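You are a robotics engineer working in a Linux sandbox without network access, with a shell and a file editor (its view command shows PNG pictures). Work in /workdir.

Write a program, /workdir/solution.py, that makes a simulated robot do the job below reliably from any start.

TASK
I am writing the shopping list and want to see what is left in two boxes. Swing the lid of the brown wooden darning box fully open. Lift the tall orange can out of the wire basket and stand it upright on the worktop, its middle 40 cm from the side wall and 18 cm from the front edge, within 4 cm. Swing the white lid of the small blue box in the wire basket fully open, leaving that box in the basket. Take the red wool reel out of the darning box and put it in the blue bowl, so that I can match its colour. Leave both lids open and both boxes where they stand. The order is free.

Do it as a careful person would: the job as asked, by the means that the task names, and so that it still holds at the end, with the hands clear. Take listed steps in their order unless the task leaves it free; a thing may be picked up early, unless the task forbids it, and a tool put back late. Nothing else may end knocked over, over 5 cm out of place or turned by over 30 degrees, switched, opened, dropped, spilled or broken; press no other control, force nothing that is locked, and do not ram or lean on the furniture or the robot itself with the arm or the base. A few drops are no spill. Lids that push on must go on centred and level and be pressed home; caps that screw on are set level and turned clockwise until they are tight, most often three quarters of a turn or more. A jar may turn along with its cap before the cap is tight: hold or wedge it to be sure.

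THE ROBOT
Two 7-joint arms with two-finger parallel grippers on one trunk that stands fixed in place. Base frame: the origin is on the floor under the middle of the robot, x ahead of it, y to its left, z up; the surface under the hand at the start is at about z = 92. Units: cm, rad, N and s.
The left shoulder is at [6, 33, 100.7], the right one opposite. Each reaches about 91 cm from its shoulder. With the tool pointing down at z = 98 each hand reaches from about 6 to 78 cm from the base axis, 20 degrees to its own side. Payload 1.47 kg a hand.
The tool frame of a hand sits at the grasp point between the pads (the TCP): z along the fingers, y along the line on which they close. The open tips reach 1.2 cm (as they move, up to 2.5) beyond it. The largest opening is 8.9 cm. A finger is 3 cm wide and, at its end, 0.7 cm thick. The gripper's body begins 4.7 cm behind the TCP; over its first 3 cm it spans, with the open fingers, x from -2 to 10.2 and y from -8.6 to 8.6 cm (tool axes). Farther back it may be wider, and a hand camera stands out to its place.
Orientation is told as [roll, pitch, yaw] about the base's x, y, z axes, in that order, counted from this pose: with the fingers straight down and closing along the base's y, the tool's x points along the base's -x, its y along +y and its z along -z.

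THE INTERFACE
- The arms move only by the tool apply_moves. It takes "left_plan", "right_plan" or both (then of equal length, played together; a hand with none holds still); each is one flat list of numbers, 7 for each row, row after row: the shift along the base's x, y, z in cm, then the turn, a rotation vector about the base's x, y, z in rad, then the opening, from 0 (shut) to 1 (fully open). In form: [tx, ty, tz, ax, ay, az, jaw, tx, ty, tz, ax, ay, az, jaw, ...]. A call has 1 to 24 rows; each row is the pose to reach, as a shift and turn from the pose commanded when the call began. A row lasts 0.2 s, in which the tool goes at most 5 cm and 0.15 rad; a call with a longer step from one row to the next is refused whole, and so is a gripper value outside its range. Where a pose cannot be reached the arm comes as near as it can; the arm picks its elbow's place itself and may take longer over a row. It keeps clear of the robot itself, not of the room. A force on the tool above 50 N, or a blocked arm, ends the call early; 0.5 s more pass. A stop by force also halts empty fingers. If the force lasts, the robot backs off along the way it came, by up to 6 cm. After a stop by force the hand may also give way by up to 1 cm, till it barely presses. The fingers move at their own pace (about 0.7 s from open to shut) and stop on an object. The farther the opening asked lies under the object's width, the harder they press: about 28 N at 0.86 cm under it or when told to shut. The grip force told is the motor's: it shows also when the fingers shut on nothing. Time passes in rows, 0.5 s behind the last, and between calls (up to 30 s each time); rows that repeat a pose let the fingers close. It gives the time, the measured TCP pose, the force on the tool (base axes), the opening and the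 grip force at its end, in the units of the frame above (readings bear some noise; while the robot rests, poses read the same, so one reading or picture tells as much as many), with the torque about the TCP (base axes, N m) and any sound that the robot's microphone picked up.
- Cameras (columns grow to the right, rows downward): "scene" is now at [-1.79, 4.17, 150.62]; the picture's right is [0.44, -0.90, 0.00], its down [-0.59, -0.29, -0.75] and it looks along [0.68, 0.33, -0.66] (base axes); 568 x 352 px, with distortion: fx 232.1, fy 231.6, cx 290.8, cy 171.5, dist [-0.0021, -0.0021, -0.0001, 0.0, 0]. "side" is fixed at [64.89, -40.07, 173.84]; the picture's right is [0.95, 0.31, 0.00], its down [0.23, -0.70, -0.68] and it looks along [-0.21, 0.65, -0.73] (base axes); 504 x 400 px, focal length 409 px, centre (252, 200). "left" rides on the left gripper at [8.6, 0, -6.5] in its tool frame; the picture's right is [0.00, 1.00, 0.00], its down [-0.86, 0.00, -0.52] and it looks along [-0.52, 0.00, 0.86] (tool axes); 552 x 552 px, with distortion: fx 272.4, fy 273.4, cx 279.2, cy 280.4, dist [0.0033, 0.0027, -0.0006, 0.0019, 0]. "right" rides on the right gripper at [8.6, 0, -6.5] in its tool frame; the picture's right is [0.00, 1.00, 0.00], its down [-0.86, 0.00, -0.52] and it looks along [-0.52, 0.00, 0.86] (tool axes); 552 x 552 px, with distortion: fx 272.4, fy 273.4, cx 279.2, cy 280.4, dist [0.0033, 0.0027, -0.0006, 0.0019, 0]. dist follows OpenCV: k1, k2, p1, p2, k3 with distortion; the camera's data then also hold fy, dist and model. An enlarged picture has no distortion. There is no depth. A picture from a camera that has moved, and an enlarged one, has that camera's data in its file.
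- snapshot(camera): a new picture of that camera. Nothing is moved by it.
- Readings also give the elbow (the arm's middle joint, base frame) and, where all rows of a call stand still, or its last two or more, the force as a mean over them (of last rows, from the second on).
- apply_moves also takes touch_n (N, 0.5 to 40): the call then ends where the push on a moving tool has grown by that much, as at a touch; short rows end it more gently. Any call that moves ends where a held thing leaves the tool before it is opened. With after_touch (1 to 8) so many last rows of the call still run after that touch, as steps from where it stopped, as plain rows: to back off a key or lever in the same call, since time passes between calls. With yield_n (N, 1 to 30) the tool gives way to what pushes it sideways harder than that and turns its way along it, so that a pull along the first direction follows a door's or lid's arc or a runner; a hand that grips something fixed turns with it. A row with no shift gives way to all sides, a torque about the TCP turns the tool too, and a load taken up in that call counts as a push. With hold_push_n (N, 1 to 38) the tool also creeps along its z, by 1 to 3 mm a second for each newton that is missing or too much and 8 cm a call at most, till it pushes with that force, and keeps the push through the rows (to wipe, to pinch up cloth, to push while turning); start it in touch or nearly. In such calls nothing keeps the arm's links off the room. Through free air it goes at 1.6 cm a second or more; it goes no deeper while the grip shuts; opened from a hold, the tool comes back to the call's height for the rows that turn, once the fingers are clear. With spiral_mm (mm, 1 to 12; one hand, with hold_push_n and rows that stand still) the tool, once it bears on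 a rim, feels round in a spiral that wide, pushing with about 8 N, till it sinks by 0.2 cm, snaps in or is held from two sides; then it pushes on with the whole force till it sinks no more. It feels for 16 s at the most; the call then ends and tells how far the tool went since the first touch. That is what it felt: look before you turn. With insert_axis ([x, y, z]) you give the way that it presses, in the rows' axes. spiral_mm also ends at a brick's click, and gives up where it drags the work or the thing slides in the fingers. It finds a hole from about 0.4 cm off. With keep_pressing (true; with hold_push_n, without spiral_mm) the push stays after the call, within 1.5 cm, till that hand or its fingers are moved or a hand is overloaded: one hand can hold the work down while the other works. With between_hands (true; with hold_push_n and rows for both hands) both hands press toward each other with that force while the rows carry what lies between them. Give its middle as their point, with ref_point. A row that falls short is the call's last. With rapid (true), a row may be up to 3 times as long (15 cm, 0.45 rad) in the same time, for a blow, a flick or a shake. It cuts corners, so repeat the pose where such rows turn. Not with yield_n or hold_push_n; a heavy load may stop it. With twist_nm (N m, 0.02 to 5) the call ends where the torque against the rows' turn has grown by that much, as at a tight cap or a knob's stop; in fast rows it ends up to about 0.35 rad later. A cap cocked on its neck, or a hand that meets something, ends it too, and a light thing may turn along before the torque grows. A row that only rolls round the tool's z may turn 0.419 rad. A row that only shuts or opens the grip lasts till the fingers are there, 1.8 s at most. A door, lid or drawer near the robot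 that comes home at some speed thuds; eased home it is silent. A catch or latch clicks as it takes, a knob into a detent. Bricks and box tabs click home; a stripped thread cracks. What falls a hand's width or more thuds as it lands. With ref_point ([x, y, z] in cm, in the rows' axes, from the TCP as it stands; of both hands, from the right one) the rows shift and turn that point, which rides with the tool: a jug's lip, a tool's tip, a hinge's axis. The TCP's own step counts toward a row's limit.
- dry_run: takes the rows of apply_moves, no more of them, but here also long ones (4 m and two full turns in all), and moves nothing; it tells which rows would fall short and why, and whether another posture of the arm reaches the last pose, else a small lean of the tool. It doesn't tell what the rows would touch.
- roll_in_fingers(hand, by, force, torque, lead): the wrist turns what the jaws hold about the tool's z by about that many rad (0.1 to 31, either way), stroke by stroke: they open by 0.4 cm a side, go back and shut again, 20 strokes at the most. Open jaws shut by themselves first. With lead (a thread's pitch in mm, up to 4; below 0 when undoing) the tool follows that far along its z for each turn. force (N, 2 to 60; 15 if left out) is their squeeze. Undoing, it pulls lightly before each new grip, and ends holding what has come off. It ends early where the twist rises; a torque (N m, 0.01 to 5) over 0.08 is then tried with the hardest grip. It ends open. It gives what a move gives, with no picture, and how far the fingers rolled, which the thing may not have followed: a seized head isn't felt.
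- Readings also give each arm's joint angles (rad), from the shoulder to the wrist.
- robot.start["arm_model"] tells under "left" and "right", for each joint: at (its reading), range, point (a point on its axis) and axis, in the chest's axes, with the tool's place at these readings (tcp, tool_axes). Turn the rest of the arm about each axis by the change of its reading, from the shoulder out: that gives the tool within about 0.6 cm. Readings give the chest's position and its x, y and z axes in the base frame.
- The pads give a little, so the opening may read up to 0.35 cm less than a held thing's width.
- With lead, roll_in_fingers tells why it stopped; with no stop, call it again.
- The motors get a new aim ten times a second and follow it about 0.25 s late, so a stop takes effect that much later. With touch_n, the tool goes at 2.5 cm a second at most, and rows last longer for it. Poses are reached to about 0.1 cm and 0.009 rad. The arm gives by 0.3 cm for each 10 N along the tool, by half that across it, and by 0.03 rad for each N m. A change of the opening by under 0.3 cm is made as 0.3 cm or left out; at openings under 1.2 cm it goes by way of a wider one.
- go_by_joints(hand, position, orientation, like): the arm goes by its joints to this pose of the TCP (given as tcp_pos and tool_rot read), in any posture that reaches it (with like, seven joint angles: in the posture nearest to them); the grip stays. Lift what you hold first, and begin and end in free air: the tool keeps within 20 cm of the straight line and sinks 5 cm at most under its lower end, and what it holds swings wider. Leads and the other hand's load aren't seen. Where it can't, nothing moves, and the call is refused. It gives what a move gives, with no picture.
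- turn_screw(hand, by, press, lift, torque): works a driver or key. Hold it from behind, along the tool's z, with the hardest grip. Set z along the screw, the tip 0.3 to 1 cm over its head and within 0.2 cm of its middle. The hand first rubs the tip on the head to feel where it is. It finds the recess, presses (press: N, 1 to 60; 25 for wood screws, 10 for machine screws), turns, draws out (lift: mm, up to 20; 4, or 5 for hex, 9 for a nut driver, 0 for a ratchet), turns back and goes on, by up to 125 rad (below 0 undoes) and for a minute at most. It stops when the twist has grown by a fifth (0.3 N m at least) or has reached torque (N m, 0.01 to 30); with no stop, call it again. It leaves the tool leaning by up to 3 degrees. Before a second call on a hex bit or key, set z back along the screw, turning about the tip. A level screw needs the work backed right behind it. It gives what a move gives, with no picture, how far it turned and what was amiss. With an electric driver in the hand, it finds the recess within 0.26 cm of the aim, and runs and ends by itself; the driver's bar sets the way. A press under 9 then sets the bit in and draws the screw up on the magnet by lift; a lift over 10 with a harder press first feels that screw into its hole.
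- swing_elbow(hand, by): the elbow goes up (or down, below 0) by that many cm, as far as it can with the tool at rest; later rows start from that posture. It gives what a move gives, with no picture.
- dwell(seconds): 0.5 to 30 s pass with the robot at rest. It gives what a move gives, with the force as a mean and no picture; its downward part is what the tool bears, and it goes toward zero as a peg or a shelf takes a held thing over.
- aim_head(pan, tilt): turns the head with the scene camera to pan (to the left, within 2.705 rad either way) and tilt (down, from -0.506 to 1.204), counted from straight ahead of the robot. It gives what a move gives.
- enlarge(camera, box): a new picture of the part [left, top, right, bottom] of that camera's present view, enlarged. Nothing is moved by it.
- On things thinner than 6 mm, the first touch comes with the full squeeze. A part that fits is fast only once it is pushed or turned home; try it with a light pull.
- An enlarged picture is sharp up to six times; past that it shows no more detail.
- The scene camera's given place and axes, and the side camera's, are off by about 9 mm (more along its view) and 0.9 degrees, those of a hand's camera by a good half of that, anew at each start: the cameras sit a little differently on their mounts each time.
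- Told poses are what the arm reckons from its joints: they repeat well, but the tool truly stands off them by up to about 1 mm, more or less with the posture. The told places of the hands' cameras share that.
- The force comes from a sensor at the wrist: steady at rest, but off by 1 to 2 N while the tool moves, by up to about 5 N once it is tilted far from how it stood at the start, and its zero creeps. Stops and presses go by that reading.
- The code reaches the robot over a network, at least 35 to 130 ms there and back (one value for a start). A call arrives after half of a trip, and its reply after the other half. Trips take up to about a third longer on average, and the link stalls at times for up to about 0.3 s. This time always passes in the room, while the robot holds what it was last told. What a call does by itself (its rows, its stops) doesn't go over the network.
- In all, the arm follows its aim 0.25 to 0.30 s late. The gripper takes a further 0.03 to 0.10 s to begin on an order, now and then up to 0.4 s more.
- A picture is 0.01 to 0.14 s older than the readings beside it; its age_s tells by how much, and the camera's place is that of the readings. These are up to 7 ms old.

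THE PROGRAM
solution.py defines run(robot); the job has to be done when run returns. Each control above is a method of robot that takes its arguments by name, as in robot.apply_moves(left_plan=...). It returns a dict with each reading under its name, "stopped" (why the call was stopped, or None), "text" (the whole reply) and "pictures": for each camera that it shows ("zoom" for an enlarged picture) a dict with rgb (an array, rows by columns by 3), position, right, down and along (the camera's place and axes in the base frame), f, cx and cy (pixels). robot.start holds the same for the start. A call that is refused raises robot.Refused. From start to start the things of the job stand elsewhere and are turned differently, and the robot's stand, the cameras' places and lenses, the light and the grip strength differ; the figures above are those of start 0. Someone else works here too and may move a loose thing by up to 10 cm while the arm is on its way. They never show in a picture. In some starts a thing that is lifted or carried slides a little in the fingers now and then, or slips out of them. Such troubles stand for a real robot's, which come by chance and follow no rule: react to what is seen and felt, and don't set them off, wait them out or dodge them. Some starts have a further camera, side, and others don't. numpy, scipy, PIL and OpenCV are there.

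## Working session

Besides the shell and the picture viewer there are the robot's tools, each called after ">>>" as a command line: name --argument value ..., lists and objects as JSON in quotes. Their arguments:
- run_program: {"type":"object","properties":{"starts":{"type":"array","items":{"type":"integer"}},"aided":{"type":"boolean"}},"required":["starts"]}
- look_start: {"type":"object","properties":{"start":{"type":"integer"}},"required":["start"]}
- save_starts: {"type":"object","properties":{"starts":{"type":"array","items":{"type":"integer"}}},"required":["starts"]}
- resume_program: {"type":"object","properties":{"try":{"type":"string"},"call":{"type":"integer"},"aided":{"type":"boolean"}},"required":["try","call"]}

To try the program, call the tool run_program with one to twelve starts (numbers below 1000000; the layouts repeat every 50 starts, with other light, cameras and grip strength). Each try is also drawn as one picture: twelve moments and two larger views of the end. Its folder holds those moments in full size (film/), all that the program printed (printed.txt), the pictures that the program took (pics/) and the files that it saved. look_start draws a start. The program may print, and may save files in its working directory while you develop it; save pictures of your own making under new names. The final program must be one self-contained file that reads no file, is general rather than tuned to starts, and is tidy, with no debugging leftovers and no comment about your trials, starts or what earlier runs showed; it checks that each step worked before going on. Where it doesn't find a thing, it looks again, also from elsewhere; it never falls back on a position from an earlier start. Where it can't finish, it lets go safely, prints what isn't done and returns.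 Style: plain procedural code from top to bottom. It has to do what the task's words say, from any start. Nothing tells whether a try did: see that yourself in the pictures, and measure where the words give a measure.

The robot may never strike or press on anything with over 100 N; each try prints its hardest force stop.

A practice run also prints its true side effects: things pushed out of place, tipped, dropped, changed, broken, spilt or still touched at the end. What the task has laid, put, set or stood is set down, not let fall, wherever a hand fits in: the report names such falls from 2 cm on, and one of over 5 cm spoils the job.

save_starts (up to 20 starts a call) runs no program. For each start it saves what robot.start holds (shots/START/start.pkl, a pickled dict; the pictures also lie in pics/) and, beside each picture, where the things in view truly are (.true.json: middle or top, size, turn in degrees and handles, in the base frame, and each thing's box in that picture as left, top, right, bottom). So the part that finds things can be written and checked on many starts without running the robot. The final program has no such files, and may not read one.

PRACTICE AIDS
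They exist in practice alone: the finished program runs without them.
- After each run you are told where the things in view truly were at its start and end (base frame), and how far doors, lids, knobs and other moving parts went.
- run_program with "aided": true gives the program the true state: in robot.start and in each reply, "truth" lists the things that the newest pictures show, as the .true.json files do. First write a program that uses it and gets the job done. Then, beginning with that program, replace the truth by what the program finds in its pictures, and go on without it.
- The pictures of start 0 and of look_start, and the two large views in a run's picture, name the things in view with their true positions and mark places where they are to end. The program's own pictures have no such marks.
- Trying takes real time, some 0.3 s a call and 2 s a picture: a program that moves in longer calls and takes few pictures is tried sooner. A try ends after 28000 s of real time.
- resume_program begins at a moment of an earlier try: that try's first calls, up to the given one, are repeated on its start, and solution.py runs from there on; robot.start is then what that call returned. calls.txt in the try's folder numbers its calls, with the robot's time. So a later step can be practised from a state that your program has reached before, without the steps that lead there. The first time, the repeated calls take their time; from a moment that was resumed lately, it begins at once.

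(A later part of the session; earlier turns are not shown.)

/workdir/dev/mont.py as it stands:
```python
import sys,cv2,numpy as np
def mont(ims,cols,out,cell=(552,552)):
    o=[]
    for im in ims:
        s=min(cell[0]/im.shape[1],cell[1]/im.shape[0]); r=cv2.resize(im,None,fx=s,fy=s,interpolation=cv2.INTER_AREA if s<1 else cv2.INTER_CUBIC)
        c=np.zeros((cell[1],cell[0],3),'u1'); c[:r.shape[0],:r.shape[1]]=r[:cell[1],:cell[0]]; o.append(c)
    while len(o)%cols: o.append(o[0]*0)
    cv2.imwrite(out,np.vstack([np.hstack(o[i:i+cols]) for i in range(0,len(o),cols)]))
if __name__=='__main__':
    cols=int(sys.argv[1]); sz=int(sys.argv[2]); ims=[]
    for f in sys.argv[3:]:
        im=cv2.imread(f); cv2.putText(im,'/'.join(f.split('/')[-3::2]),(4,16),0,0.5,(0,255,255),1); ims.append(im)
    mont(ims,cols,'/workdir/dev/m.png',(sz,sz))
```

>>> run_program --starts '[20,30,46,7,19,26]' --aided true

```text
start 20: the program ran to its end; ended at 24 s after 16 calls; force stops 0; side effects: none; picture: runs/010_start20/film.png
truly, at the start (base frame, cm): darning box lid middle [35.9, 3.0, 99.4], turned to -0.0 degrees (shut 0.0, open 105.0); deodorant can middle [63.9, 47.1, 102.5], turned -40.0 degrees; corner worktop top [45.0, 15.0, 92.0], turned -90.0 degrees; cotton bud box lid middle [56.4, 53.9, 99.9], turned to 24.3 degrees (shut 0.0, open 110.0); wool bowl top [50.3, 23.0, 92.5], turned -90.0 degrees; darning box middle [36.3, 3.0, 95.5], turned -90.0 degrees; wool bowl middle [50.3, 23.0, 94.0], turned -90.0 degrees; deodorant can button middle [63.9, 47.1, 113.4], slid to -0.0 (shut 0.0, open 0.3)
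truly, at the end (base frame, cm): darning box lid middle [46.2, 2.9, 106.8], turned to 104.9 degrees (shut 0.0, open 105.0); deodorant can middle [63.9, 47.1, 102.5], turned -40.0 degrees; corner worktop top [45.0, 15.0, 92.0], turned -90.0 degrees; cotton bud box lid middle [56.4, 53.9, 99.9], turned to 24.3 degrees (shut 0.0, open 110.0); darning wool reel middle [33.0, -5.4, 93.3], turned 147.0 degrees; wool bowl top [50.3, 23.0, 92.5], turned -90.0 degrees; darning box middle [36.5, 3.0, 95.5], turned -90.0 degrees; darning wool reel middle [33.4, 5.6, 93.3], turned 58.0 degrees; darning wool reel middle [33.3, 0.2, 93.3], turned -19.0 degrees; darning wool reel middle [39.7, 5.5, 93.3], turned -122.0 degrees; darning wool reel middle [39.7, 0.4, 93.3], turned -14.0 degrees; darning wool reel middle [33.2, 11.4, 93.3], turned -123.0 degrees; darning wool reel middle [39.7, 11.3, 93.3], turned -41.0 degrees; darning wool reel middle [39.6, -5.5, 93.3], turned -140.0 degrees; wool bowl middle [50.3, 23.0, 94.0], turned -90.0 degrees; china duck middle [72.0, -8.9, 98.5], turned -50.0 degrees
truly, parts that move: darning box lid turns from 0 (shut) to 105 (open) degrees: -0 at the start, -0 to 105 on the way, 104.9 at the end; cotton bud box lid turns from 0 (shut) to 110 (open) degrees: 24.3 at the start, 24.3 to 24.3 on the way, 24.3 at the end; deodorant can button slides from 0 (shut) to 3 (open) mm: -0 at the start, -0 to -0 on the way, -0 at the end; hand soap bottle pump slides from 0 (shut) to 13 (open) mm: -0 at the start, -0 to -0 on the way, -0 at the end
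joints left [ 26.47   6.   114.41] [0.745, -0.784, 0.387, 2.346, -0.354, 1.21, -0.422] [-8.01, 43.21, 124.9] None
pre 7.2 None [26.39, 5.97, 100.43] F [-1.7, -1.8, -2.2] q [0.747, -0.791, 0.478, 2.719, -0.394, 0.873, -0.213] []
[ 26.47   6.   100.41] [-0.705, 0.002, 1.565] [-0.7   0.    1.57]
at 8.5 None [28.52, 6.08, 100.47] F [-1.3, -1.3, -1.7] q [0.703, -0.747, 0.443, 2.705, -0.424, 0.829, -0.239] [('darning box', None, [36.3, 3.0, 95.5]), ('darning box lid', -0.0, [35.9, 3.0, 99.4])]
open 13.9 None [47.58, 5.97, 114.55] F [-3.0, -1.9, -1.6] q [0.581, -0.269, 0.115, 1.99, -0.372, 1.012, -0.744] [('darning box', None, [36.5, 3.0, 95.5]), ('darning box lid', 105.0, [46.3, 2.9, 106.7])]
out 15.7 None [37.55, 5.96, 119.44] F [-1.4, -0.9, -1.6] q [0.634, -0.482, 0.215, 2.009, -0.323, 1.236, -0.682] [('darning box', None, [36.5, 3.0, 95.5]), ('darning box lid', 104.9, [46.2, 2.9, 106.8])]
viewB 17.1 None [34.37, 5.02, 107.26] F [-0.3, -0.5, -0.2] q [0.677, -0.391, 0.154, 2.161, -0.096, 1.232, -0.721] []
view 20.7 None [32.32, 2.96, 109.4] F [-1.1, -1.1, -1.6] q [0.321, -0.642, 0.588, 2.311, -0.08, 1.026, 0.908] []
viewA 23.9 None [35.24, 2.99, 106.28] F [0.1, -0.5, -0.2] q [0.017, -0.417, 0.646, 2.121, 0.284, 1.229, 1.836] []
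[([-3.5, -8.4], 147.0), ([-3.1, 2.6], 58.0), ([-3.2, -2.8], -19.0), ([3.2, 2.5], -122.0), ([3.2, -2.6], -14.0), ([-3.3, 8.4], -123.0), ([3.2, 8.3], -41.0), ([3.1, -8.5], -140.0)]

start 30: the program ran to its end; ended at 23 s after 16 calls; force stops 0; side effects: none; picture: runs/010_start30/film.png
truly, at the start (base frame, cm): darning box lid middle [56.6, -1.7, 99.4], turned to -0.0 degrees (shut 0.0, open 105.0); deodorant can middle [84.6, 42.4, 102.5], turned -40.0 degrees; corner worktop top [55.0, 20.0, 92.0], turned -90.0 degrees; cotton bud box lid middle [77.1, 49.2, 99.9], turned to 24.3 degrees (shut 0.0, open 110.0); wool bowl top [71.0, 18.3, 92.5], turned -90.0 degrees; darning box middle [57.0, -1.7, 95.5], turned -90.0 degrees
truly, at the end (base frame, cm): darning box lid middle [67.0, -1.8, 106.7], turned to 105.0 degrees (shut 0.0, open 105.0); deodorant can middle [84.6, 42.4, 102.5], turned -40.0 degrees; corner worktop top [55.0, 20.0, 92.0], turned -90.0 degrees; cotton bud box lid middle [77.1, 49.2, 99.9], turned to 24.3 degrees (shut 0.0, open 110.0); darning wool reel middle [53.7, -10.1, 93.3], turned 146.0 degrees; wool bowl top [71.0, 18.3, 92.5], turned -90.0 degrees; darning box middle [57.2, -1.7, 95.5], turned -90.0 degrees; darning wool reel middle [54.1, 0.9, 93.3], turned 58.0 degrees; darning wool reel middle [54.1, -4.5, 93.3], turned -19.0 degrees; darning wool reel middle [60.4, 0.8, 93.3], turned -122.0 degrees; darning wool reel middle [60.5, -4.4, 93.3], turned -14.0 degrees; darning wool reel middle [53.9, 6.7, 93.3], turned -123.0 degrees; darning wool reel middle [60.5, 6.6, 93.3], turned -41.0 degrees; darning wool reel middle [60.3, -10.2, 93.3], turned -140.0 degrees; china duck middle [82.0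, -3.9, 98.5], turned -50.0 degrees; wool bowl middle [71.0, 18.3, 94.0], turned -90.0 degrees
truly, parts that move: darning box lid turns from 0 (shut) to 105 (open) degrees: -0 at the start, -0 to 105 on the way, 105 at the end; cotton bud box lid turns from 0 (shut) to 110 (open) degrees: 24.3 at the start, 24.3 to 24.3 on the way, 24.3 at the end; hand soap bottle pump slides from 0 (shut) to 13 (open) mm: -0 at the start, -0 to -0 on the way, -0 at the end; tap lever turns from 0 (shut) to 28 (open) degrees: -0 at the start, -0 to -0 on the way, -0 at the end; tap spout turns from 0 (shut) to -70 (open) degrees: 0 at the start, 0 to 0 on the way, 0 at the end; deodorant can button slides from 0 (shut) to 3 (open) mm: -0 at the start, -0 to -0 on the way, -0 at the end
joints left [ 47.17   1.3  114.41] [0.661, -0.225, 0.154, 2.0, -0.579, 0.939, -0.501] [4.31, 33.28, 130.41] None
pre 6.3 None [47.12, 1.37, 100.45] F [-0.3, 0.2, -1.0] q [0.597, -0.143, 0.178, 2.286, -0.82, 0.627, -0.204] []
[ 47.17   1.3  100.41] [-0.7, 0.0, 1.565] [-0.7   0.    1.57]
at 7.5 None [49.21, 1.35, 100.42] F [-0.4, -0.2, -1.0] q [0.579, -0.087, 0.164, 2.232, -0.826, 0.62, -0.22] [('darning box', None, [57.0, -1.7, 95.5]), ('darning box lid', -0.0, [56.6, -1.7, 99.4])]
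open 13.0 None [68.29, 1.26, 114.56] F [-1.2, -0.2, -0.2] q [0.49, 0.449, 0.089, 1.131, -0.354, 1.1, -0.923] [('darning box', None, [57.2, -1.7, 95.5]), ('darning box lid', 105.0, [67.0, -1.8, 106.7])]
out 14.8 None [58.24, 1.26, 119.54] F [-0.1, -0.3, -0.4] q [0.546, 0.143, 0.124, 1.407, -0.374, 1.157, -0.833] [('darning box', None, [57.2, -1.7, 95.5]), ('darning box lid', 105.0, [67.0, -1.8, 106.7])]
viewB 16.4 None [55.05, 0.29, 107.31] F [0.5, -0.1, -0.4] q [0.506, 0.262, 0.15, 1.456, -0.168, 1.276, -0.888] []
view 19.8 None [52.97, -1.74, 109.28] F [-0.2, 0.1, -0.5] q [0.641, 0.047, 0.115, 1.792, -0.466, 0.941, 0.969] []
viewA 22.9 None [56.04, -1.66, 106.33] F [-0.2, 0.0, 0.3] q [0.569, 0.351, 0.035, 1.347, 0.017, 1.306, 1.874] []
[([-3.5, -8.4], 146.0), ([-3.1, 2.6], 58.0), ([-3.1, -2.8], -19.0), ([3.2, 2.5], -122.0), ([3.3, -2.7], -14.0), ([-3.3, 8.4], -123.0), ([3.3, 8.3], -41.0), ([3.1, -8.5], -140.0)]

start 46: the program ran to its end; ended at 22 s after 16 calls; force stops 0; side effects: none; picture: runs/010_start46/film.png
truly, at the start (base frame, cm): darning box lid middle [56.6, 7.8, 99.4], turned to -0.0 degrees (shut 0.0, open 105.0); deodorant can middle [84.6, 51.9, 102.5], turned -40.0 degrees; corner worktop top [55.0, 25.0, 92.0], turned -90.0 degrees; cotton bud box lid middle [77.1, 58.7, 99.9], turned to 24.3 degrees (shut 0.0, open 110.0); wool bowl top [71.0, 27.8, 92.5], turned -90.0 degrees; darning box middle [57.0, 7.8, 95.5], turned -90.0 degrees
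truly, at the end (base frame, cm): darning box lid middle [67.1, 7.7, 106.7], turned to 105.0 degrees (shut 0.0, open 105.0); deodorant can middle [84.6, 51.9, 102.5], turned -40.0 degrees; corner worktop top [55.0, 25.0, 92.0], turned -90.0 degrees; cotton bud box lid middle [77.1, 58.7, 99.9], turned to 24.3 degrees (shut 0.0, open 110.0); darning wool reel middle [53.8, -0.6, 93.3], turned 146.0 degrees; wool bowl top [71.0, 27.8, 92.5], turned -90.0 degrees; darning box middle [57.3, 7.8, 95.5], turned -90.0 degrees; darning wool reel middle [54.2, 10.4, 93.3], turned 58.0 degrees; darning wool reel middle [54.1, 5.0, 93.3], turned -19.0 degrees; darning wool reel middle [60.5, 10.3, 93.3], turned -122.0 degrees; darning wool reel middle [60.5, 5.2, 93.3], turned -14.0 degrees; darning wool reel middle [54.0, 16.2, 93.3], turned -123.0 degrees; darning wool reel middle [60.4, -0.7, 93.3], turned -140.0 degrees; darning wool reel middle [60.5, 16.1, 93.3], turned -41.0 degrees; china duck middle [82.0, 1.1, 98.5], turned -50.0 degrees; wool bowl middle [71.0, 27.8, 94.0], turned -90.0 degrees
truly, parts that move: darning box lid turns from 0 (shut) to 105 (open) degrees: -0 at the start, -0 to 105 on the way, 105 at the end; cotton bud box lid turns from 0 (shut) to 110 (open) degrees: 24.3 at the start, 24.3 to 24.3 on the way, 24.3 at the end; hand soap bottle pump slides from 0 (shut) to 13 (open) mm: -0 at the start, -0 to -0 on the way, -0 at the end; tap lever turns from 0 (shut) to 28 (open) degrees: -0 at the start, -0 to -0 on the way, -0 at the end; deodorant can button slides from 0 (shut) to 3 (open) mm: -0 at the start, -0 to -0 on the way, -0 at the end
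joints left [ 47.17  10.8  114.41] [0.754, -0.452, -0.086, 2.215, -0.595, 0.88, -0.637] [0.4, 38.88, 129.3] None
pre 6.3 None [47.08, 10.77, 100.4] F [-0.1, -0.1, -0.1] q [0.67, -0.353, -0.082, 2.505, -0.848, 0.532, -0.34] []
[ 47.17  10.8  100.41] [-0.7, 0.0, 1.571] [-0.7   0.    1.57]
at 7.5 None [49.27, 10.88, 100.41] F [-0.1, 0.0, -0.3] q [0.656, -0.29, -0.106, 2.452, -0.846, 0.504, -0.367] [('darning box', None, [57.0, 7.8, 95.5]), ('darning box lid', -0.0, [56.6, 7.8, 99.4])]
open 12.8 None [68.3, 10.76, 114.6] F [0.0, 0.0, -0.1] q [0.621, 0.265, -0.264, 1.412, -0.155, 0.96, -1.131] [('darning box', None, [57.3, 7.8, 95.5]), ('darning box lid', 105.0, [67.1, 7.7, 106.7])]
out 14.4 None [58.28, 10.7, 119.51] F [0.0, -0.2, -0.5] q [0.703, -0.045, -0.204, 1.639, -0.3, 1.065, -0.993] [('darning box', None, [57.3, 7.8, 95.5]), ('darning box lid', 105.0, [67.1, 7.7, 106.7])]
viewB 15.8 None [54.95, 9.83, 107.36] F [0.0, 0.1, 0.3] q [0.672, 0.07, -0.201, 1.705, -0.082, 1.194, -1.077] []
view 19.1 None [53.05, 7.85, 109.24] F [0.3, 0.4, -0.1] q [0.71, -0.159, -0.117, 2.033, -0.417, 0.84, 0.808] []
viewA 22.1 None [56.02, 7.72, 106.25] F [0.0, 0.1, 0.0] q [0.599, 0.176, -0.168, 1.588, 0.084, 1.253, 1.688] []
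[([-3.5, -8.4], 146.0), ([-3.1, 2.6], 58.0), ([-3.2, -2.8], -19.0), ([3.2, 2.5], -122.0), ([3.2, -2.6], -14.0), ([-3.3, 8.4], -123.0), ([3.1, -8.5], -140.0), ([3.2, 8.3], -41.0)]

start 7: the program ran to its end; ended at 25 s after 16 calls; force stops 0; side effects: none; picture: runs/010_start7/film.png
truly, at the start (base frame, cm): darning box lid middle [51.5, 13.0, 99.4], turned to -0.0 degrees (shut 0.0, open 105.0); deodorant can middle [79.5, 57.1, 102.5], turned -40.0 degrees; corner worktop top [55.0, 25.0, 92.0], turned -90.0 degrees; cotton bud box lid middle [72.0, 63.9, 99.9], turned to 24.3 degrees (shut 0.0, open 110.0); wool bowl top [65.9, 33.0, 92.5], turned -90.0 degrees; darning box middle [51.9, 13.0, 95.5], turned -90.0 degrees
truly, at the end (base frame, cm): darning box lid middle [62.0, 12.9, 106.7], turned to 105.0 degrees (shut 0.0, open 105.0); deodorant can middle [79.5, 57.1, 102.5], turned -40.0 degrees; corner worktop top [55.0, 25.0, 92.0], turned -90.0 degrees; cotton bud box lid middle [72.0, 63.9, 99.9], turned to 24.3 degrees (shut 0.0, open 110.0); darning wool reel middle [48.7, 4.5, 93.3], turned 147.0 degrees; wool bowl top [65.9, 33.0, 92.5], turned -90.0 degrees; darning box middle [52.2, 13.0, 95.5], turned -90.0 degrees; darning wool reel middle [49.1, 15.5, 93.3], turned 58.0 degrees; darning wool reel middle [49.0, 10.1, 93.3], turned -19.0 degrees; darning wool reel middle [55.4, 15.5, 93.3], turned -122.0 degrees; darning wool reel middle [55.4, 10.3, 93.3], turned -14.0 degrees; darning wool reel middle [48.9, 21.3, 93.3], turned -123.0 degrees; darning wool reel middle [55.4, 21.3, 93.3], turned -41.0 degrees; darning wool reel middle [55.3, 4.5, 93.3], turned -140.0 degrees; wool bowl middle [65.9,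 33.0, 94.0], turned -90.0 degrees; china duck middle [82.0, 1.1, 98.5], turned -50.0 degrees
truly, parts that move: darning box lid turns from 0 (shut) to 105 (open) degrees: -0 at the start, -0 to 105 on the way, 105 at the end; cotton bud box lid turns from 0 (shut) to 110 (open) degrees: 24.3 at the start, 24.3 to 24.3 on the way, 24.3 at the end; hand soap bottle pump slides from 0 (shut) to 13 (open) mm: -0 at the start, -0 to -0 on the way, -0 at the end; deodorant can button slides from 0 (shut) to 3 (open) mm: -0 at the start, -0 to -0 on the way, -0 at the end
joints left [ 42.07  16.   114.41] [0.705, -0.709, -0.061, 2.395, -0.548, 0.937, -0.714] [-5.29, 43.0, 126.31] None
pre 7.8 None [42.02, 16.03, 100.41] F [-0.2, 0.0, -0.7] q [0.597, -0.642, -0.051, 2.73, -0.761, 0.56, -0.469] []
[ 42.07  16.   100.41] [-0.7, -0.005, 1.571] [-0.7   0.    1.57]
at 9.0 None [44.13, 16.03, 100.38] F [0.0, -0.1, -0.1] q [0.574, -0.562, -0.072, 2.681, -0.78, 0.517, -0.48] [('darning box', None, [51.9, 13.0, 95.5]), ('darning box lid', -0.0, [51.5, 13.0, 99.4])]
open 14.4 None [63.21, 15.99, 114.53] F [0.1, 0.1, -0.2] q [0.682, 0.012, -0.34, 1.728, -0.223, 0.883, -1.127] [('darning box', None, [52.2, 13.0, 95.5]), ('darning box lid', 105.0, [62.0, 12.9, 106.7])]
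out 16.8 None [53.26, 15.89, 119.5] F [0.2, 0.0, -0.2] q [0.771, -0.288, -0.274, 1.874, -0.375, 1.066, -0.974] [('darning box', None, [52.2, 13.0, 95.5]), ('darning box lid', 105.0, [62.0, 12.9, 106.7])]
viewB 18.2 None [49.89, 15.01, 107.33] F [-0.5, -0.3, 0.5] q [0.78, -0.176, -0.326, 1.967, -0.152, 1.162, -1.068] []
view 22.4 None [47.86, 13.0, 109.33] F [0.2, -0.3, 0.0] q [0.513, -0.4, 0.031, 2.255, -0.347, 0.841, 0.716] []
viewA 25.3 None [50.89, 13.06, 106.3] F [0.2, 0.0, -0.1] q [0.358, -0.068, 0.037, 1.876, 0.056, 1.204, 1.655] []
[([-3.5, -8.5], 147.0), ([-3.1, 2.5], 58.0), ([-3.2, -2.9], -19.0), ([3.2, 2.5], -122.0), ([3.2, -2.7], -14.0), ([-3.3, 8.3], -123.0), ([3.2, 8.3], -41.0), ([3.1, -8.5], -140.0)]

start 19: the program ran to its end; ended at 22 s after 16 calls; force stops 0; side effects: none; picture: runs/010_start19/film.png
truly, at the start (base frame, cm): darning box lid middle [42.6, 13.0, 99.4], turned to -0.0 degrees (shut 0.0, open 105.0); deodorant can middle [70.6, 57.1, 102.5], turned -40.0 degrees; corner worktop top [45.0, 25.0, 92.0], turned -90.0 degrees; cotton bud box lid middle [63.1, 63.9, 99.9], turned to 24.3 degrees (shut 0.0, open 110.0); wool bowl top [57.0, 33.0, 92.5], turned -90.0 degrees; darning box middle [43.0, 13.0, 95.5], turned -90.0 degrees
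truly, at the end (base frame, cm): darning box lid middle [53.0, 12.9, 106.7], turned to 105.0 degrees (shut 0.0, open 105.0); deodorant can middle [70.6, 57.1, 102.5], turned -40.0 degrees; corner worktop top [45.0, 25.0, 92.0], turned -90.0 degrees; cotton bud box lid middle [63.1, 63.9, 99.9], turned to 24.3 degrees (shut 0.0, open 110.0); darning wool reel middle [39.7, 4.6, 93.3], turned 146.0 degrees; wool bowl top [57.0, 33.0, 92.5], turned -90.0 degrees; darning box middle [43.2, 13.0, 95.5], turned -90.0 degrees; darning wool reel middle [40.1, 15.6, 93.3], turned 58.0 degrees; darning wool reel middle [40.0, 10.2, 93.3], turned -19.0 degrees; darning wool reel middle [46.4, 15.5, 93.3], turned -122.0 degrees; darning wool reel middle [46.4, 10.3, 93.3], turned -14.0 degrees; darning wool reel middle [39.9, 21.4, 93.3], turned -123.0 degrees; darning wool reel middle [46.5, 21.3, 93.3], turned -41.0 degrees; darning wool reel middle [46.3, 4.5, 93.3], turned -140.0 degrees; wool bowl middle [57.0, 33.0, 94.0], turned -90.0 degrees; china duck middle [72.0, 1.1, 98.5], turned -50.0 degrees
truly, parts that move: darning box lid turns from 0 (shut) to 105 (open) degrees: -0 at the start, -0 to 105 on the way, 105 at the end; cotton bud box lid turns from 0 (shut) to 110 (open) degrees: 24.3 at the start, 24.3 to 24.3 on the way, 24.3 at the end; hand soap bottle pump slides from 0 (shut) to 13 (open) mm: -0 at the start, -0 to -0 on the way, -0 at the end; deodorant can button slides from 0 (shut) to 3 (open) mm: -0 at the start, -0 to -0 on the way, -0 at the end
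joints left [ 33.17  16.   114.41] [0.949, -0.944, -0.021, 2.487, -0.604, 1.204, -0.529] [-5.89, 49.91, 122.1] None
pre 6.5 None [33.23, 16.03, 100.42] F [-0.3, -0.2, 0.4] q [0.899, -0.974, -0.059, 2.873, -0.749, 0.888, -0.332] []
[ 33.17  16.   100.41] [-0.696, -0.002, 1.573] [-0.7   0.    1.57]
at 7.4 None [35.19, 16.04, 100.44] F [-0.3, 0.0, 0.1] q [0.866, -0.904, -0.101, 2.843, -0.787, 0.827, -0.347] [('darning box', None, [43.0, 13.0, 95.5]), ('darning box lid', -0.0, [42.6, 13.0, 99.4])]
open 12.8 None [54.22, 15.94, 114.54] F [-1.5, 0.4, 0.9] q [0.96, -0.305, -0.461, 2.009, -0.48, 0.939, -0.895] [('darning box', None, [43.2, 13.0, 95.5]), ('darning box lid', 105.0, [53.0, 12.9, 106.7])]
out 14.5 None [44.29, 15.97, 119.55] F [-0.1, 0.0, 0.4] q [0.97, -0.567, -0.272, 2.07, -0.534, 1.206, -0.777] [('darning box', None, [43.2, 13.0, 95.5]), ('darning box lid', 105.0, [53.0, 12.9, 106.7])]
viewB 15.8 None [40.92, 14.97, 107.24] F [0.3, -0.5, 0.4] q [1.038, -0.473, -0.401, 2.192, -0.318, 1.248, -0.826] []
view 19.2 None [39.04, 12.92, 109.37] F [-0.1, -0.3, 0.4] q [0.604, -0.658, 0.087, 2.429, -0.344, 0.96, 0.824] []
viewA 22.1 None [42.05, 13.13, 106.27] F [0.1, -0.2, 0.1] q [0.36, -0.34, 0.103, 2.142, 0.084, 1.208, 1.705] []
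[([-3.5, -8.4], 146.0), ([-3.1, 2.6], 58.0), ([-3.2, -2.8], -19.0), ([3.2, 2.5], -122.0), ([3.2, -2.7], -14.0), ([-3.3, 8.4], -123.0), ([3.3, 8.3], -41.0), ([3.1, -8.5], -140.0)]

start 26: the program ran to its end; ended at 23 s after 16 calls; force stops 0; side effects: none; picture: runs/010_start26/film.png
truly, at the start (base frame, cm): darning box lid middle [37.7, 8.0, 99.4], turned to -0.0 degrees (shut 0.0, open 105.0); deodorant can middle [65.7, 52.1, 102.5], turned -40.0 degrees; corner worktop top [45.0, 20.0, 92.0], turned -90.0 degrees; cotton bud box lid middle [58.2, 58.9, 99.9], turned to 24.3 degrees (shut 0.0, open 110.0); wool bowl top [52.1, 28.0, 92.5], turned -90.0 degrees; darning box middle [38.1, 8.0, 95.5], turned -90.0 degrees
truly, at the end (base frame, cm): darning box lid middle [48.1, 7.9, 106.7], turned to 105.0 degrees (shut 0.0, open 105.0); deodorant can middle [65.7, 52.1, 102.5], turned -40.0 degrees; corner worktop top [45.0, 20.0, 92.0], turned -90.0 degrees; cotton bud box lid middle [58.2, 58.9, 99.9], turned to 24.3 degrees (shut 0.0, open 110.0); darning wool reel middle [34.9, -0.5, 93.3], turned 147.0 degrees; wool bowl top [52.1, 28.0, 92.5], turned -90.0 degrees; darning box middle [38.3, 8.0, 95.5], turned -90.0 degrees; darning wool reel middle [35.2, 10.5, 93.3], turned 58.0 degrees; darning wool reel middle [35.2, 5.1, 93.3], turned -19.0 degrees; darning wool reel middle [41.5, 10.5, 93.3], turned -122.0 degrees; darning wool reel middle [41.6, 5.3, 93.3], turned -14.0 degrees; darning wool reel middle [35.0, 16.3, 93.3], turned -123.0 degrees; darning wool reel middle [41.6, 16.3, 93.3], turned -41.0 degrees; darning wool reel middle [41.5, -0.5, 93.3], turned -140.0 degrees; wool bowl middle [52.1, 28.0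, 94.0], turned -90.0 degrees; china duck middle [72.0, -3.9, 98.5], turned -50.0 degrees
truly, parts that move: darning box lid turns from 0 (shut) to 105 (open) degrees: -0 at the start, -0 to 105 on the way, 105 at the end; cotton bud box lid turns from 0 (shut) to 110 (open) degrees: 24.3 at the start, 24.3 to 24.3 on the way, 24.3 at the end; hand soap bottle pump slides from 0 (shut) to 13 (open) mm: -0 at the start, -0 to -0 on the way, -0 at the end; deodorant can button slides from 0 (shut) to 3 (open) mm: -0 at the start, -0 to -0 on the way, -0 at the end
joints left [ 28.27  11.   114.41] [0.976, -0.876, 0.148, 2.435, -0.518, 1.262, -0.401] [-5.41, 48.51, 123.41] None
pre 6.7 None [28.27, 11.05, 100.45] F [-0.4, 0.1, 0.4] q [0.965, -0.901, 0.169, 2.819, -0.597, 0.955, -0.192] []
[ 28.27  11.   100.41] [-0.698, -0.002, 1.571] [-0.7   0.    1.57]
at 7.9 None [30.28, 11.01, 100.46] F [0.1, -0.3, 0.5] q [0.923, -0.852, 0.127, 2.801, -0.637, 0.899, -0.215] [('darning box', None, [38.2, 8.0, 95.5]), ('darning box lid', -0.0, [37.8, 8.0, 99.4])]
open 13.3 None [49.37, 10.96, 114.47] F [-1.7, 0.1, 0.7] q [0.897, -0.337, -0.257, 2.044, -0.48, 1.007, -0.763] [('darning box', None, [38.3, 8.0, 95.5]), ('darning box lid', 105.0, [48.1, 7.9, 106.7])]
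out 15.0 None [39.35, 10.98, 119.47] F [-0.2, -0.2, 0.3] q [0.941, -0.557, -0.098, 2.072, -0.482, 1.265, -0.661] [('darning box', None, [38.3, 8.0, 95.5]), ('darning box lid', 105.0, [48.1, 7.9, 106.7])]
viewB 16.4 None [36.13, 9.99, 107.2] F [-0.1, 0.3, -0.5] q [0.974, -0.471, -0.192, 2.22, -0.243, 1.258, -0.714] []
view 19.7 None [34.05, 7.97, 109.34] F [0.0, -0.2, 0.0] q [0.572, -0.67, 0.293, 2.405, -0.258, 1.026, 0.932] []
viewA 22.6 None [37.18, 8.04, 106.3] F [-0.3, -0.1, -0.1] q [0.323, -0.403, 0.284, 2.18, 0.147, 1.215, 1.833] []
[([-3.4, -8.5], 147.0), ([-3.1, 2.5], 58.0), ([-3.1, -2.9], -19.0), ([3.2, 2.5], -122.0), ([3.3, -2.7], -14.0), ([-3.3, 8.3], -123.0), ([3.3, 8.3], -41.0), ([3.2, -8.5], -140.0)]
```

```bash
cd /workdir; python3 - <<'E'
import sys,glob,cv2,numpy as np
sys.path.insert(0,'dev')
from mont import mont
ims=[]
for s in (20,30,46,7,19,26):
    fs=sorted(glob.glob(f'runs/010_start{s}/pics/*zoom.png'))
    ims+=[(255*(cv2.imread(fs[i])/255.)**0.45).astype('u1') for i in (0,3)]
mont(ims,4,'dev/m.png',(450,450))
E
```

```text
(no output)
```

View /workdir/dev/m.png

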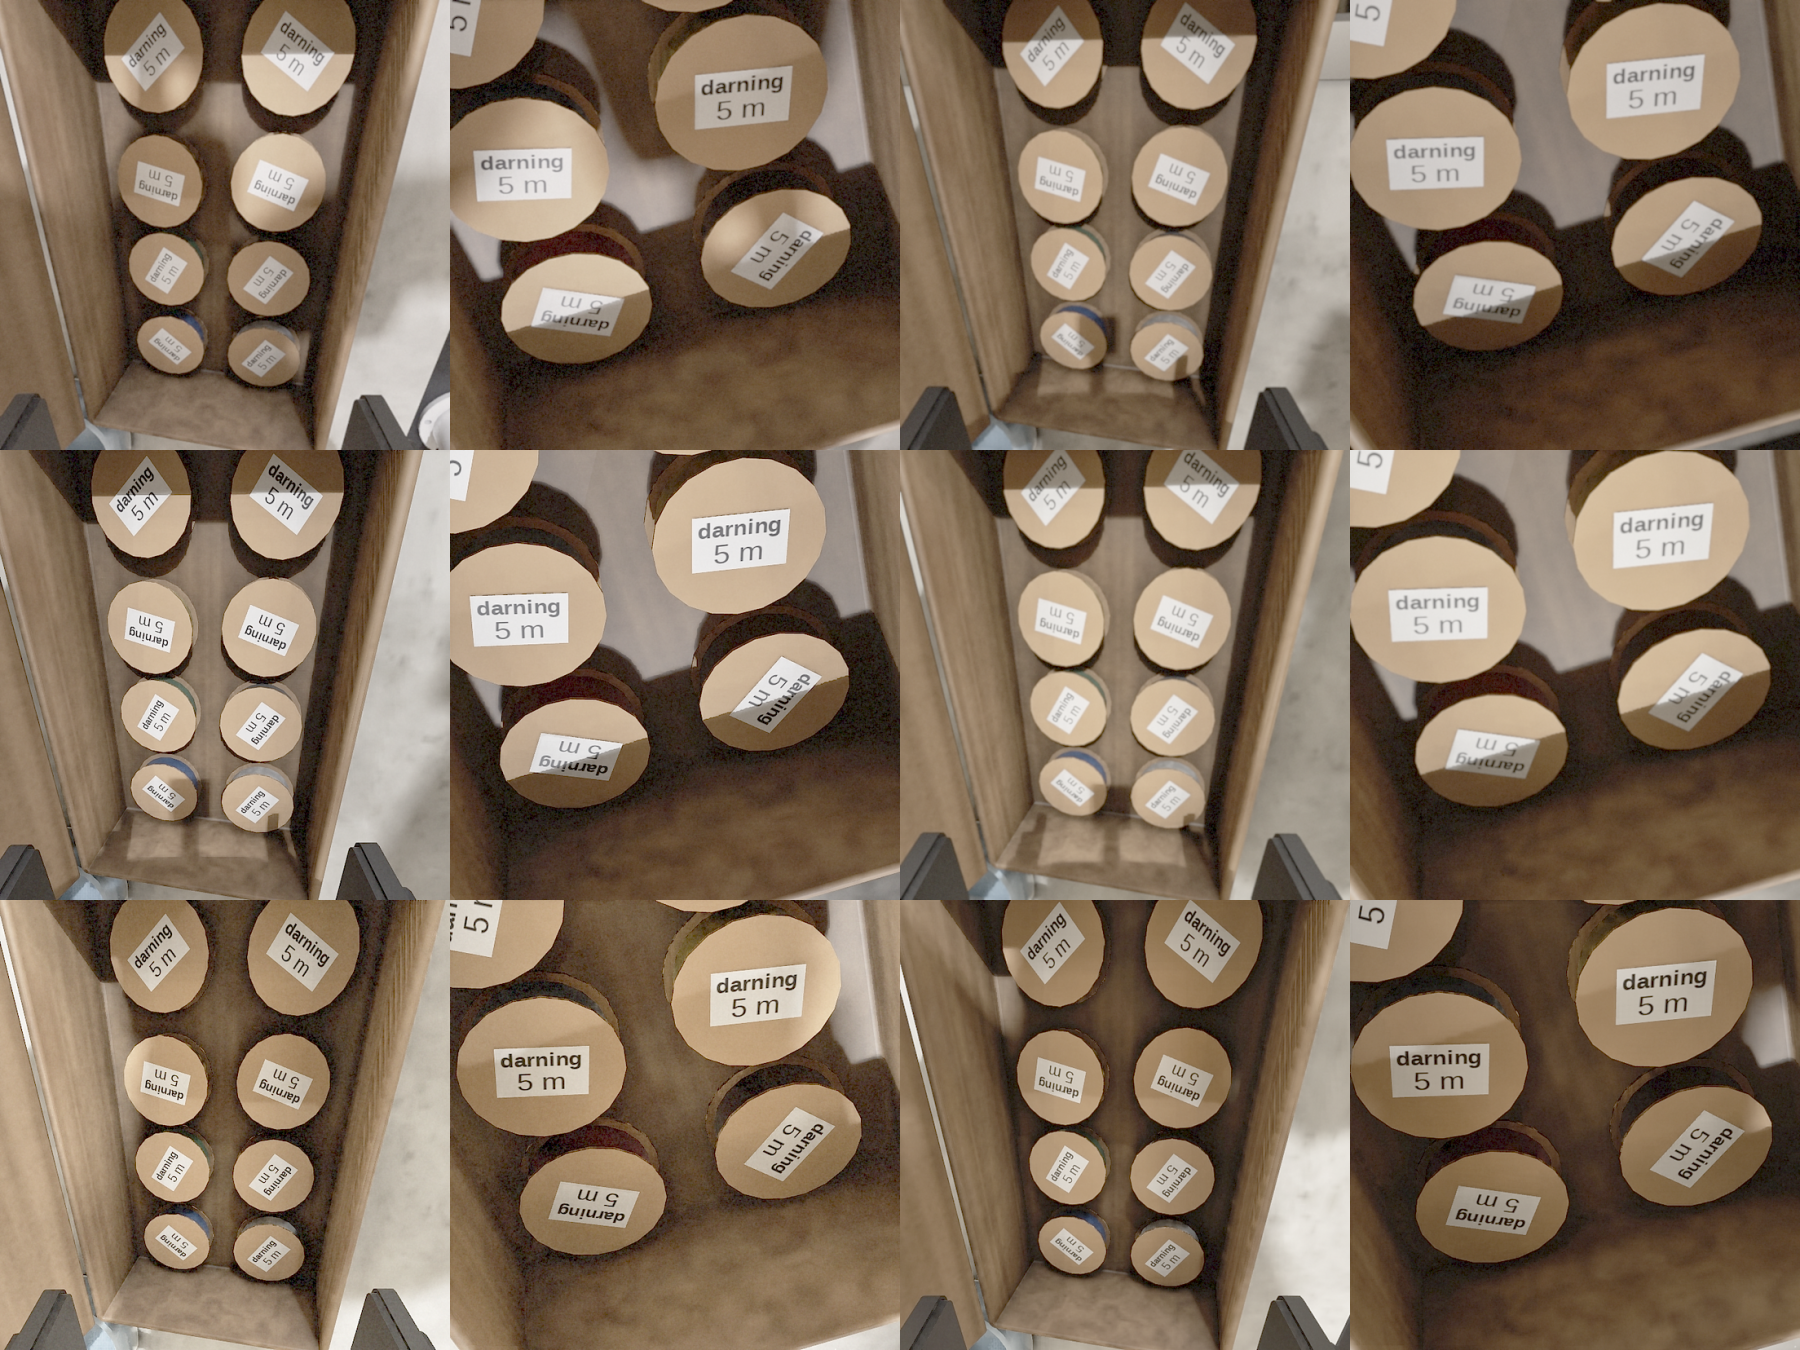

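```bash
cd /workdir; python3 - <<'E'
import sys,glob,cv2,numpy as np
im=cv2.imread('runs/005_start0/pics/006_left.png')
c=im[320:552]
c=(255*(c/255.)**0.45).astype('u1')
c=cv2.resize(c,None,fx=3.3,fy=3.3,interpolation=cv2.INTER_CUBIC)
Ct = np.array([[0, 1, 0], [-0.8557, 0, -0.5175], [-0.5175, 0, 0.8557]])
def pr(p):
    d=Ct@(np.array(p)-[8.6,0,-6.5]); return np.array([279.2+272.4*d[0]/d[2],280.4+273.4*d[1]/d[2]])
for s in (-1,1):
  for p in [(1.5,4.44,1.2),(1.5,5.14,1.2),(-1.5,4.44,1.2),(-1.5,4.44,-2.5),(1.5,5.8,0.2),(1.5,5.8,-2.5)]:
    q=(pr(np.array(p)*[1,s,1])-[0,320]+0.5)*3.3
    cv2.circle(c,tuple(int(v) for v in q),3,(0,0,255),-1)
im2=cv2.imread('runs/010_start46/pics/'+sorted(x for x in __import__('os').listdir('runs/010_start46/pics') if x.endswith('left.png'))[2])[320:552]
im2=cv2.resize((255*(im2/255.)**0.45).astype('u1'),None,fx=3.3,fy=3.3,interpolation=cv2.INTER_CUBIC)
cv2.imwrite('dev/m.png',np.vstack([c,im2]))
E
```

```text
(no output)
```

View /workdir/dev/m.png

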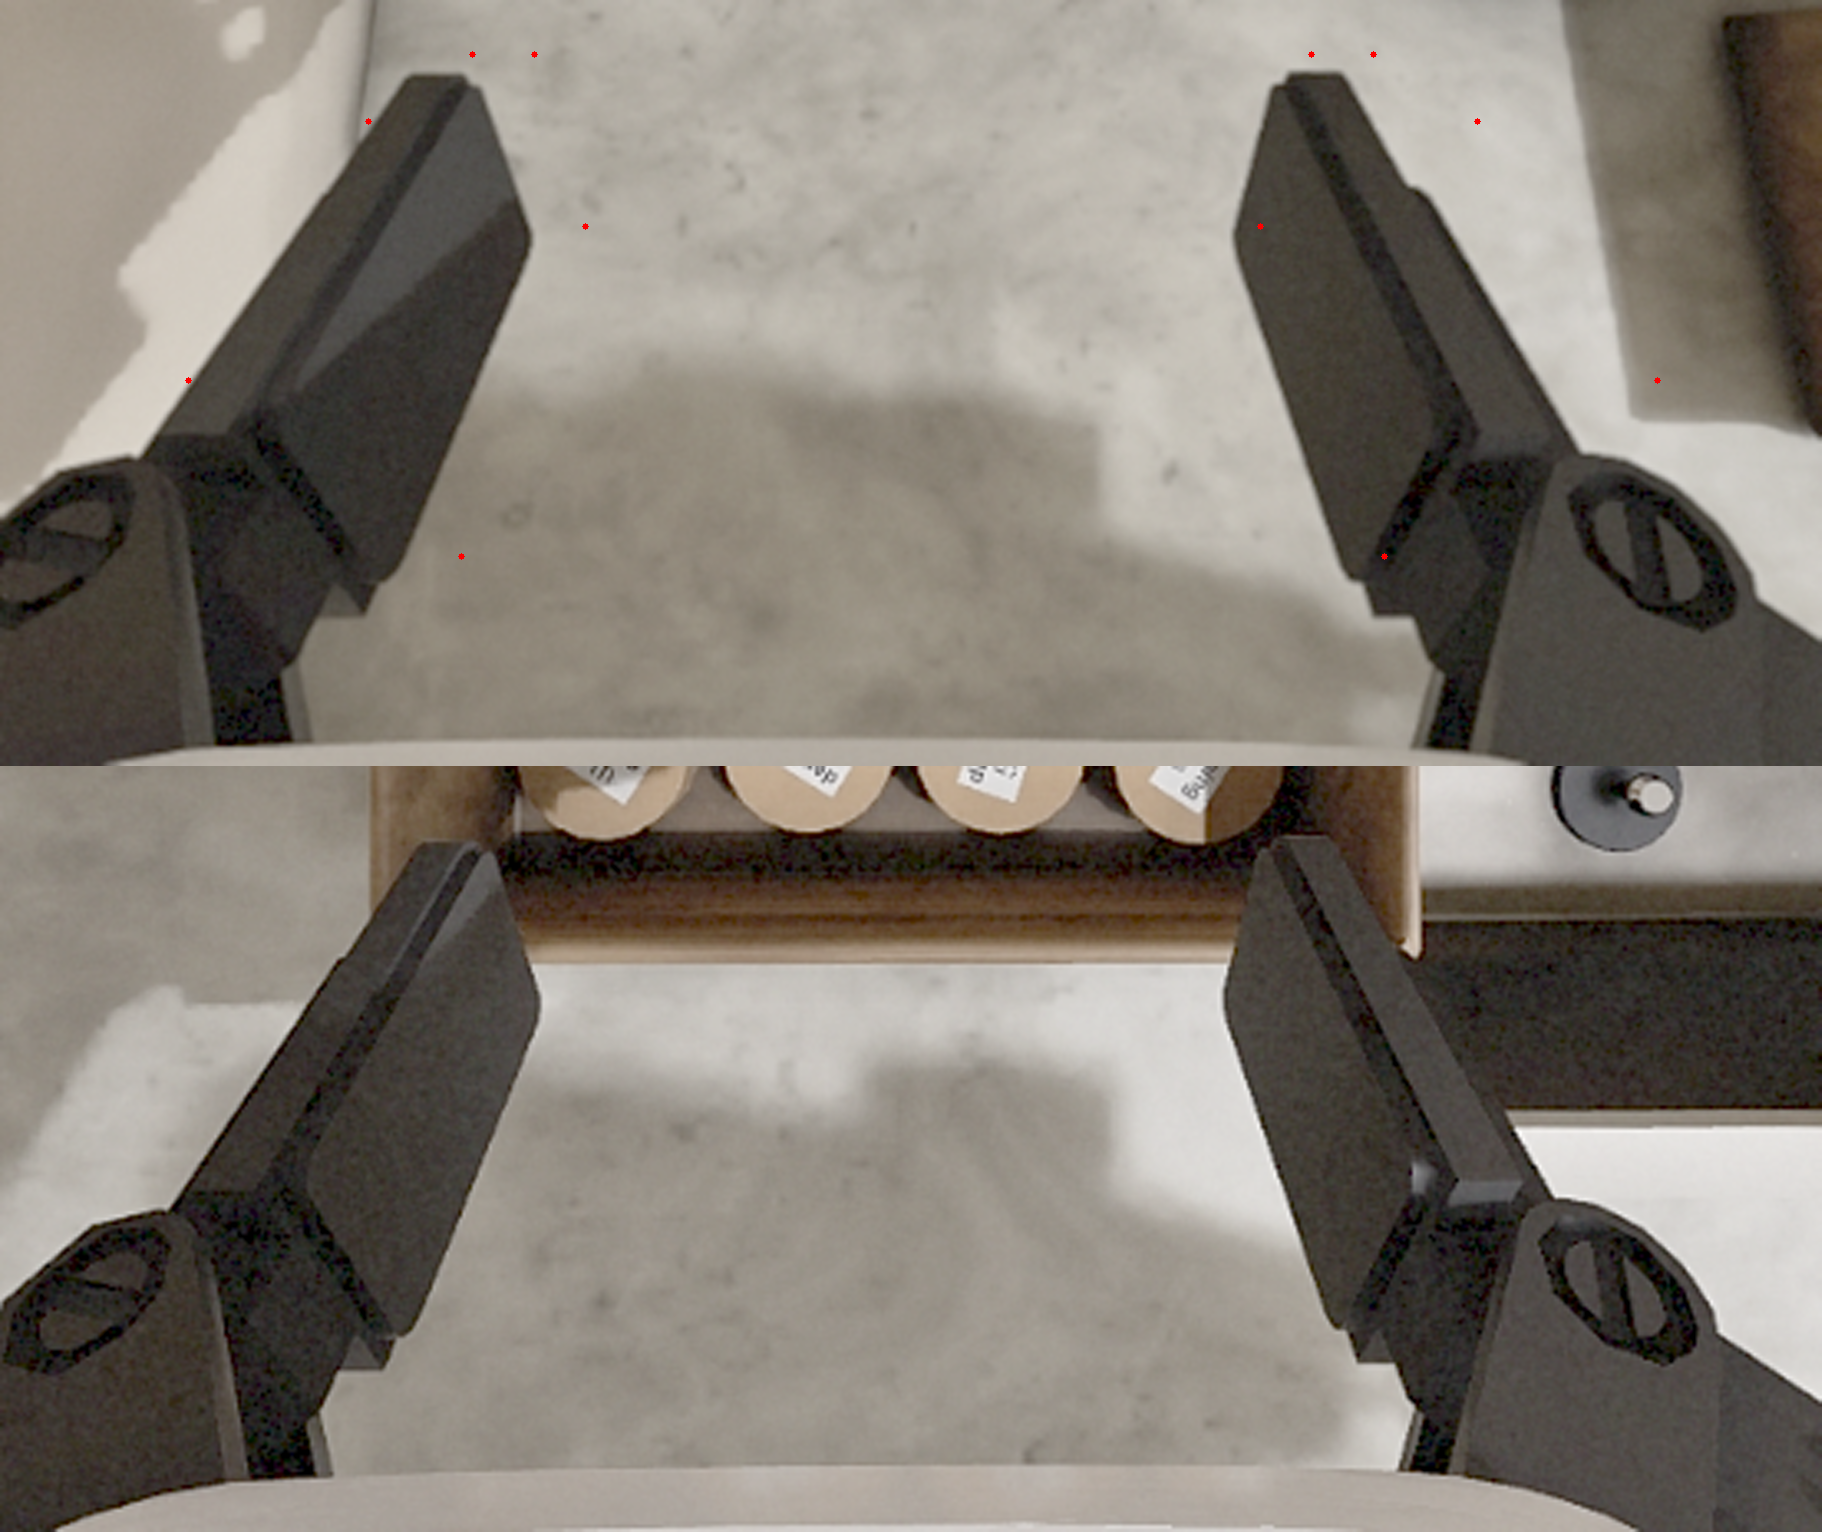

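```bash
cd /workdir/dev; cat > fing.py <<'E'
import numpy as np, cv2, pickle
from scipy.spatial.transform import Rotation as Rot
from scipy.optimize import least_squares
from scipy.ndimage import map_coordinates
np.set_printoptions(precision=3, suppress=True, linewidth=150)
R0=np.diag([-1.,1,-1])
def proj(c,P,pic):
    d=(P-c[0])@c[1].T; x=d[...,0]/d[...,2]; y=d[...,1]/d[...,2]
    k1,k2,p1,p2,k3=pic['dist']; r=x*x+y*y; g=1+k1*r+k2*r*r
    return np.stack([pic['cx']+pic['f']*(x*g+2*p1*x*y+p2*(r+2*x*x)),pic['cy']+pic['fy']*(y*g+p1*(r+2*y*y)+2*p2*x*y)],-1)
data=[]
for s in range(50):
    d=pickle.load(open(f'../shots/{s}/start.pkl','rb'))
    for h in ('left','right'):
        p=d['pictures'][h]; R=Rot.from_euler('xyz',d[h+'_tool_rot']).as_matrix()@R0
        data.append((p,(p['position']-d[h+'_tcp_pos'])@R,np.array([p['right'],p['down'],p['along']])@R))
if __name__=='__main__':
    print(np.mean([d[1] for d in data],0),np.std([d[1] for d in data],0)); print(np.mean([d[2] for d in data],0))
    print({(d[0]['f'],d[0]['cx'],d[0]['cy'],tuple(d[0]['dist'])) for d in data})
    m=np.mean([np.log(cv2.cvtColor(d[0]['rgb'],cv2.COLOR_RGB2GRAY)+8.) for d in data],0)
    m=((m-m.min())/(m.max()-m.min())*255).astype('u1')
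    cv2.imwrite('m.png',cv2.resize(m[300:],None,fx=3,fy=3))
E
python3 fing.py
```

```text
[ 8.632  0.004 -6.426] [0.045 0.044 0.028]
[[-0.     1.     0.   ]
 [-0.856 -0.    -0.517]
 [-0.517 -0.     0.856]]
{(272.4, 279.2, 280.4, (np.float64(0.0033), np.float64(0.0027), np.float64(-0.0006), np.float64(0.0019), np.float64(0.0)))}
```

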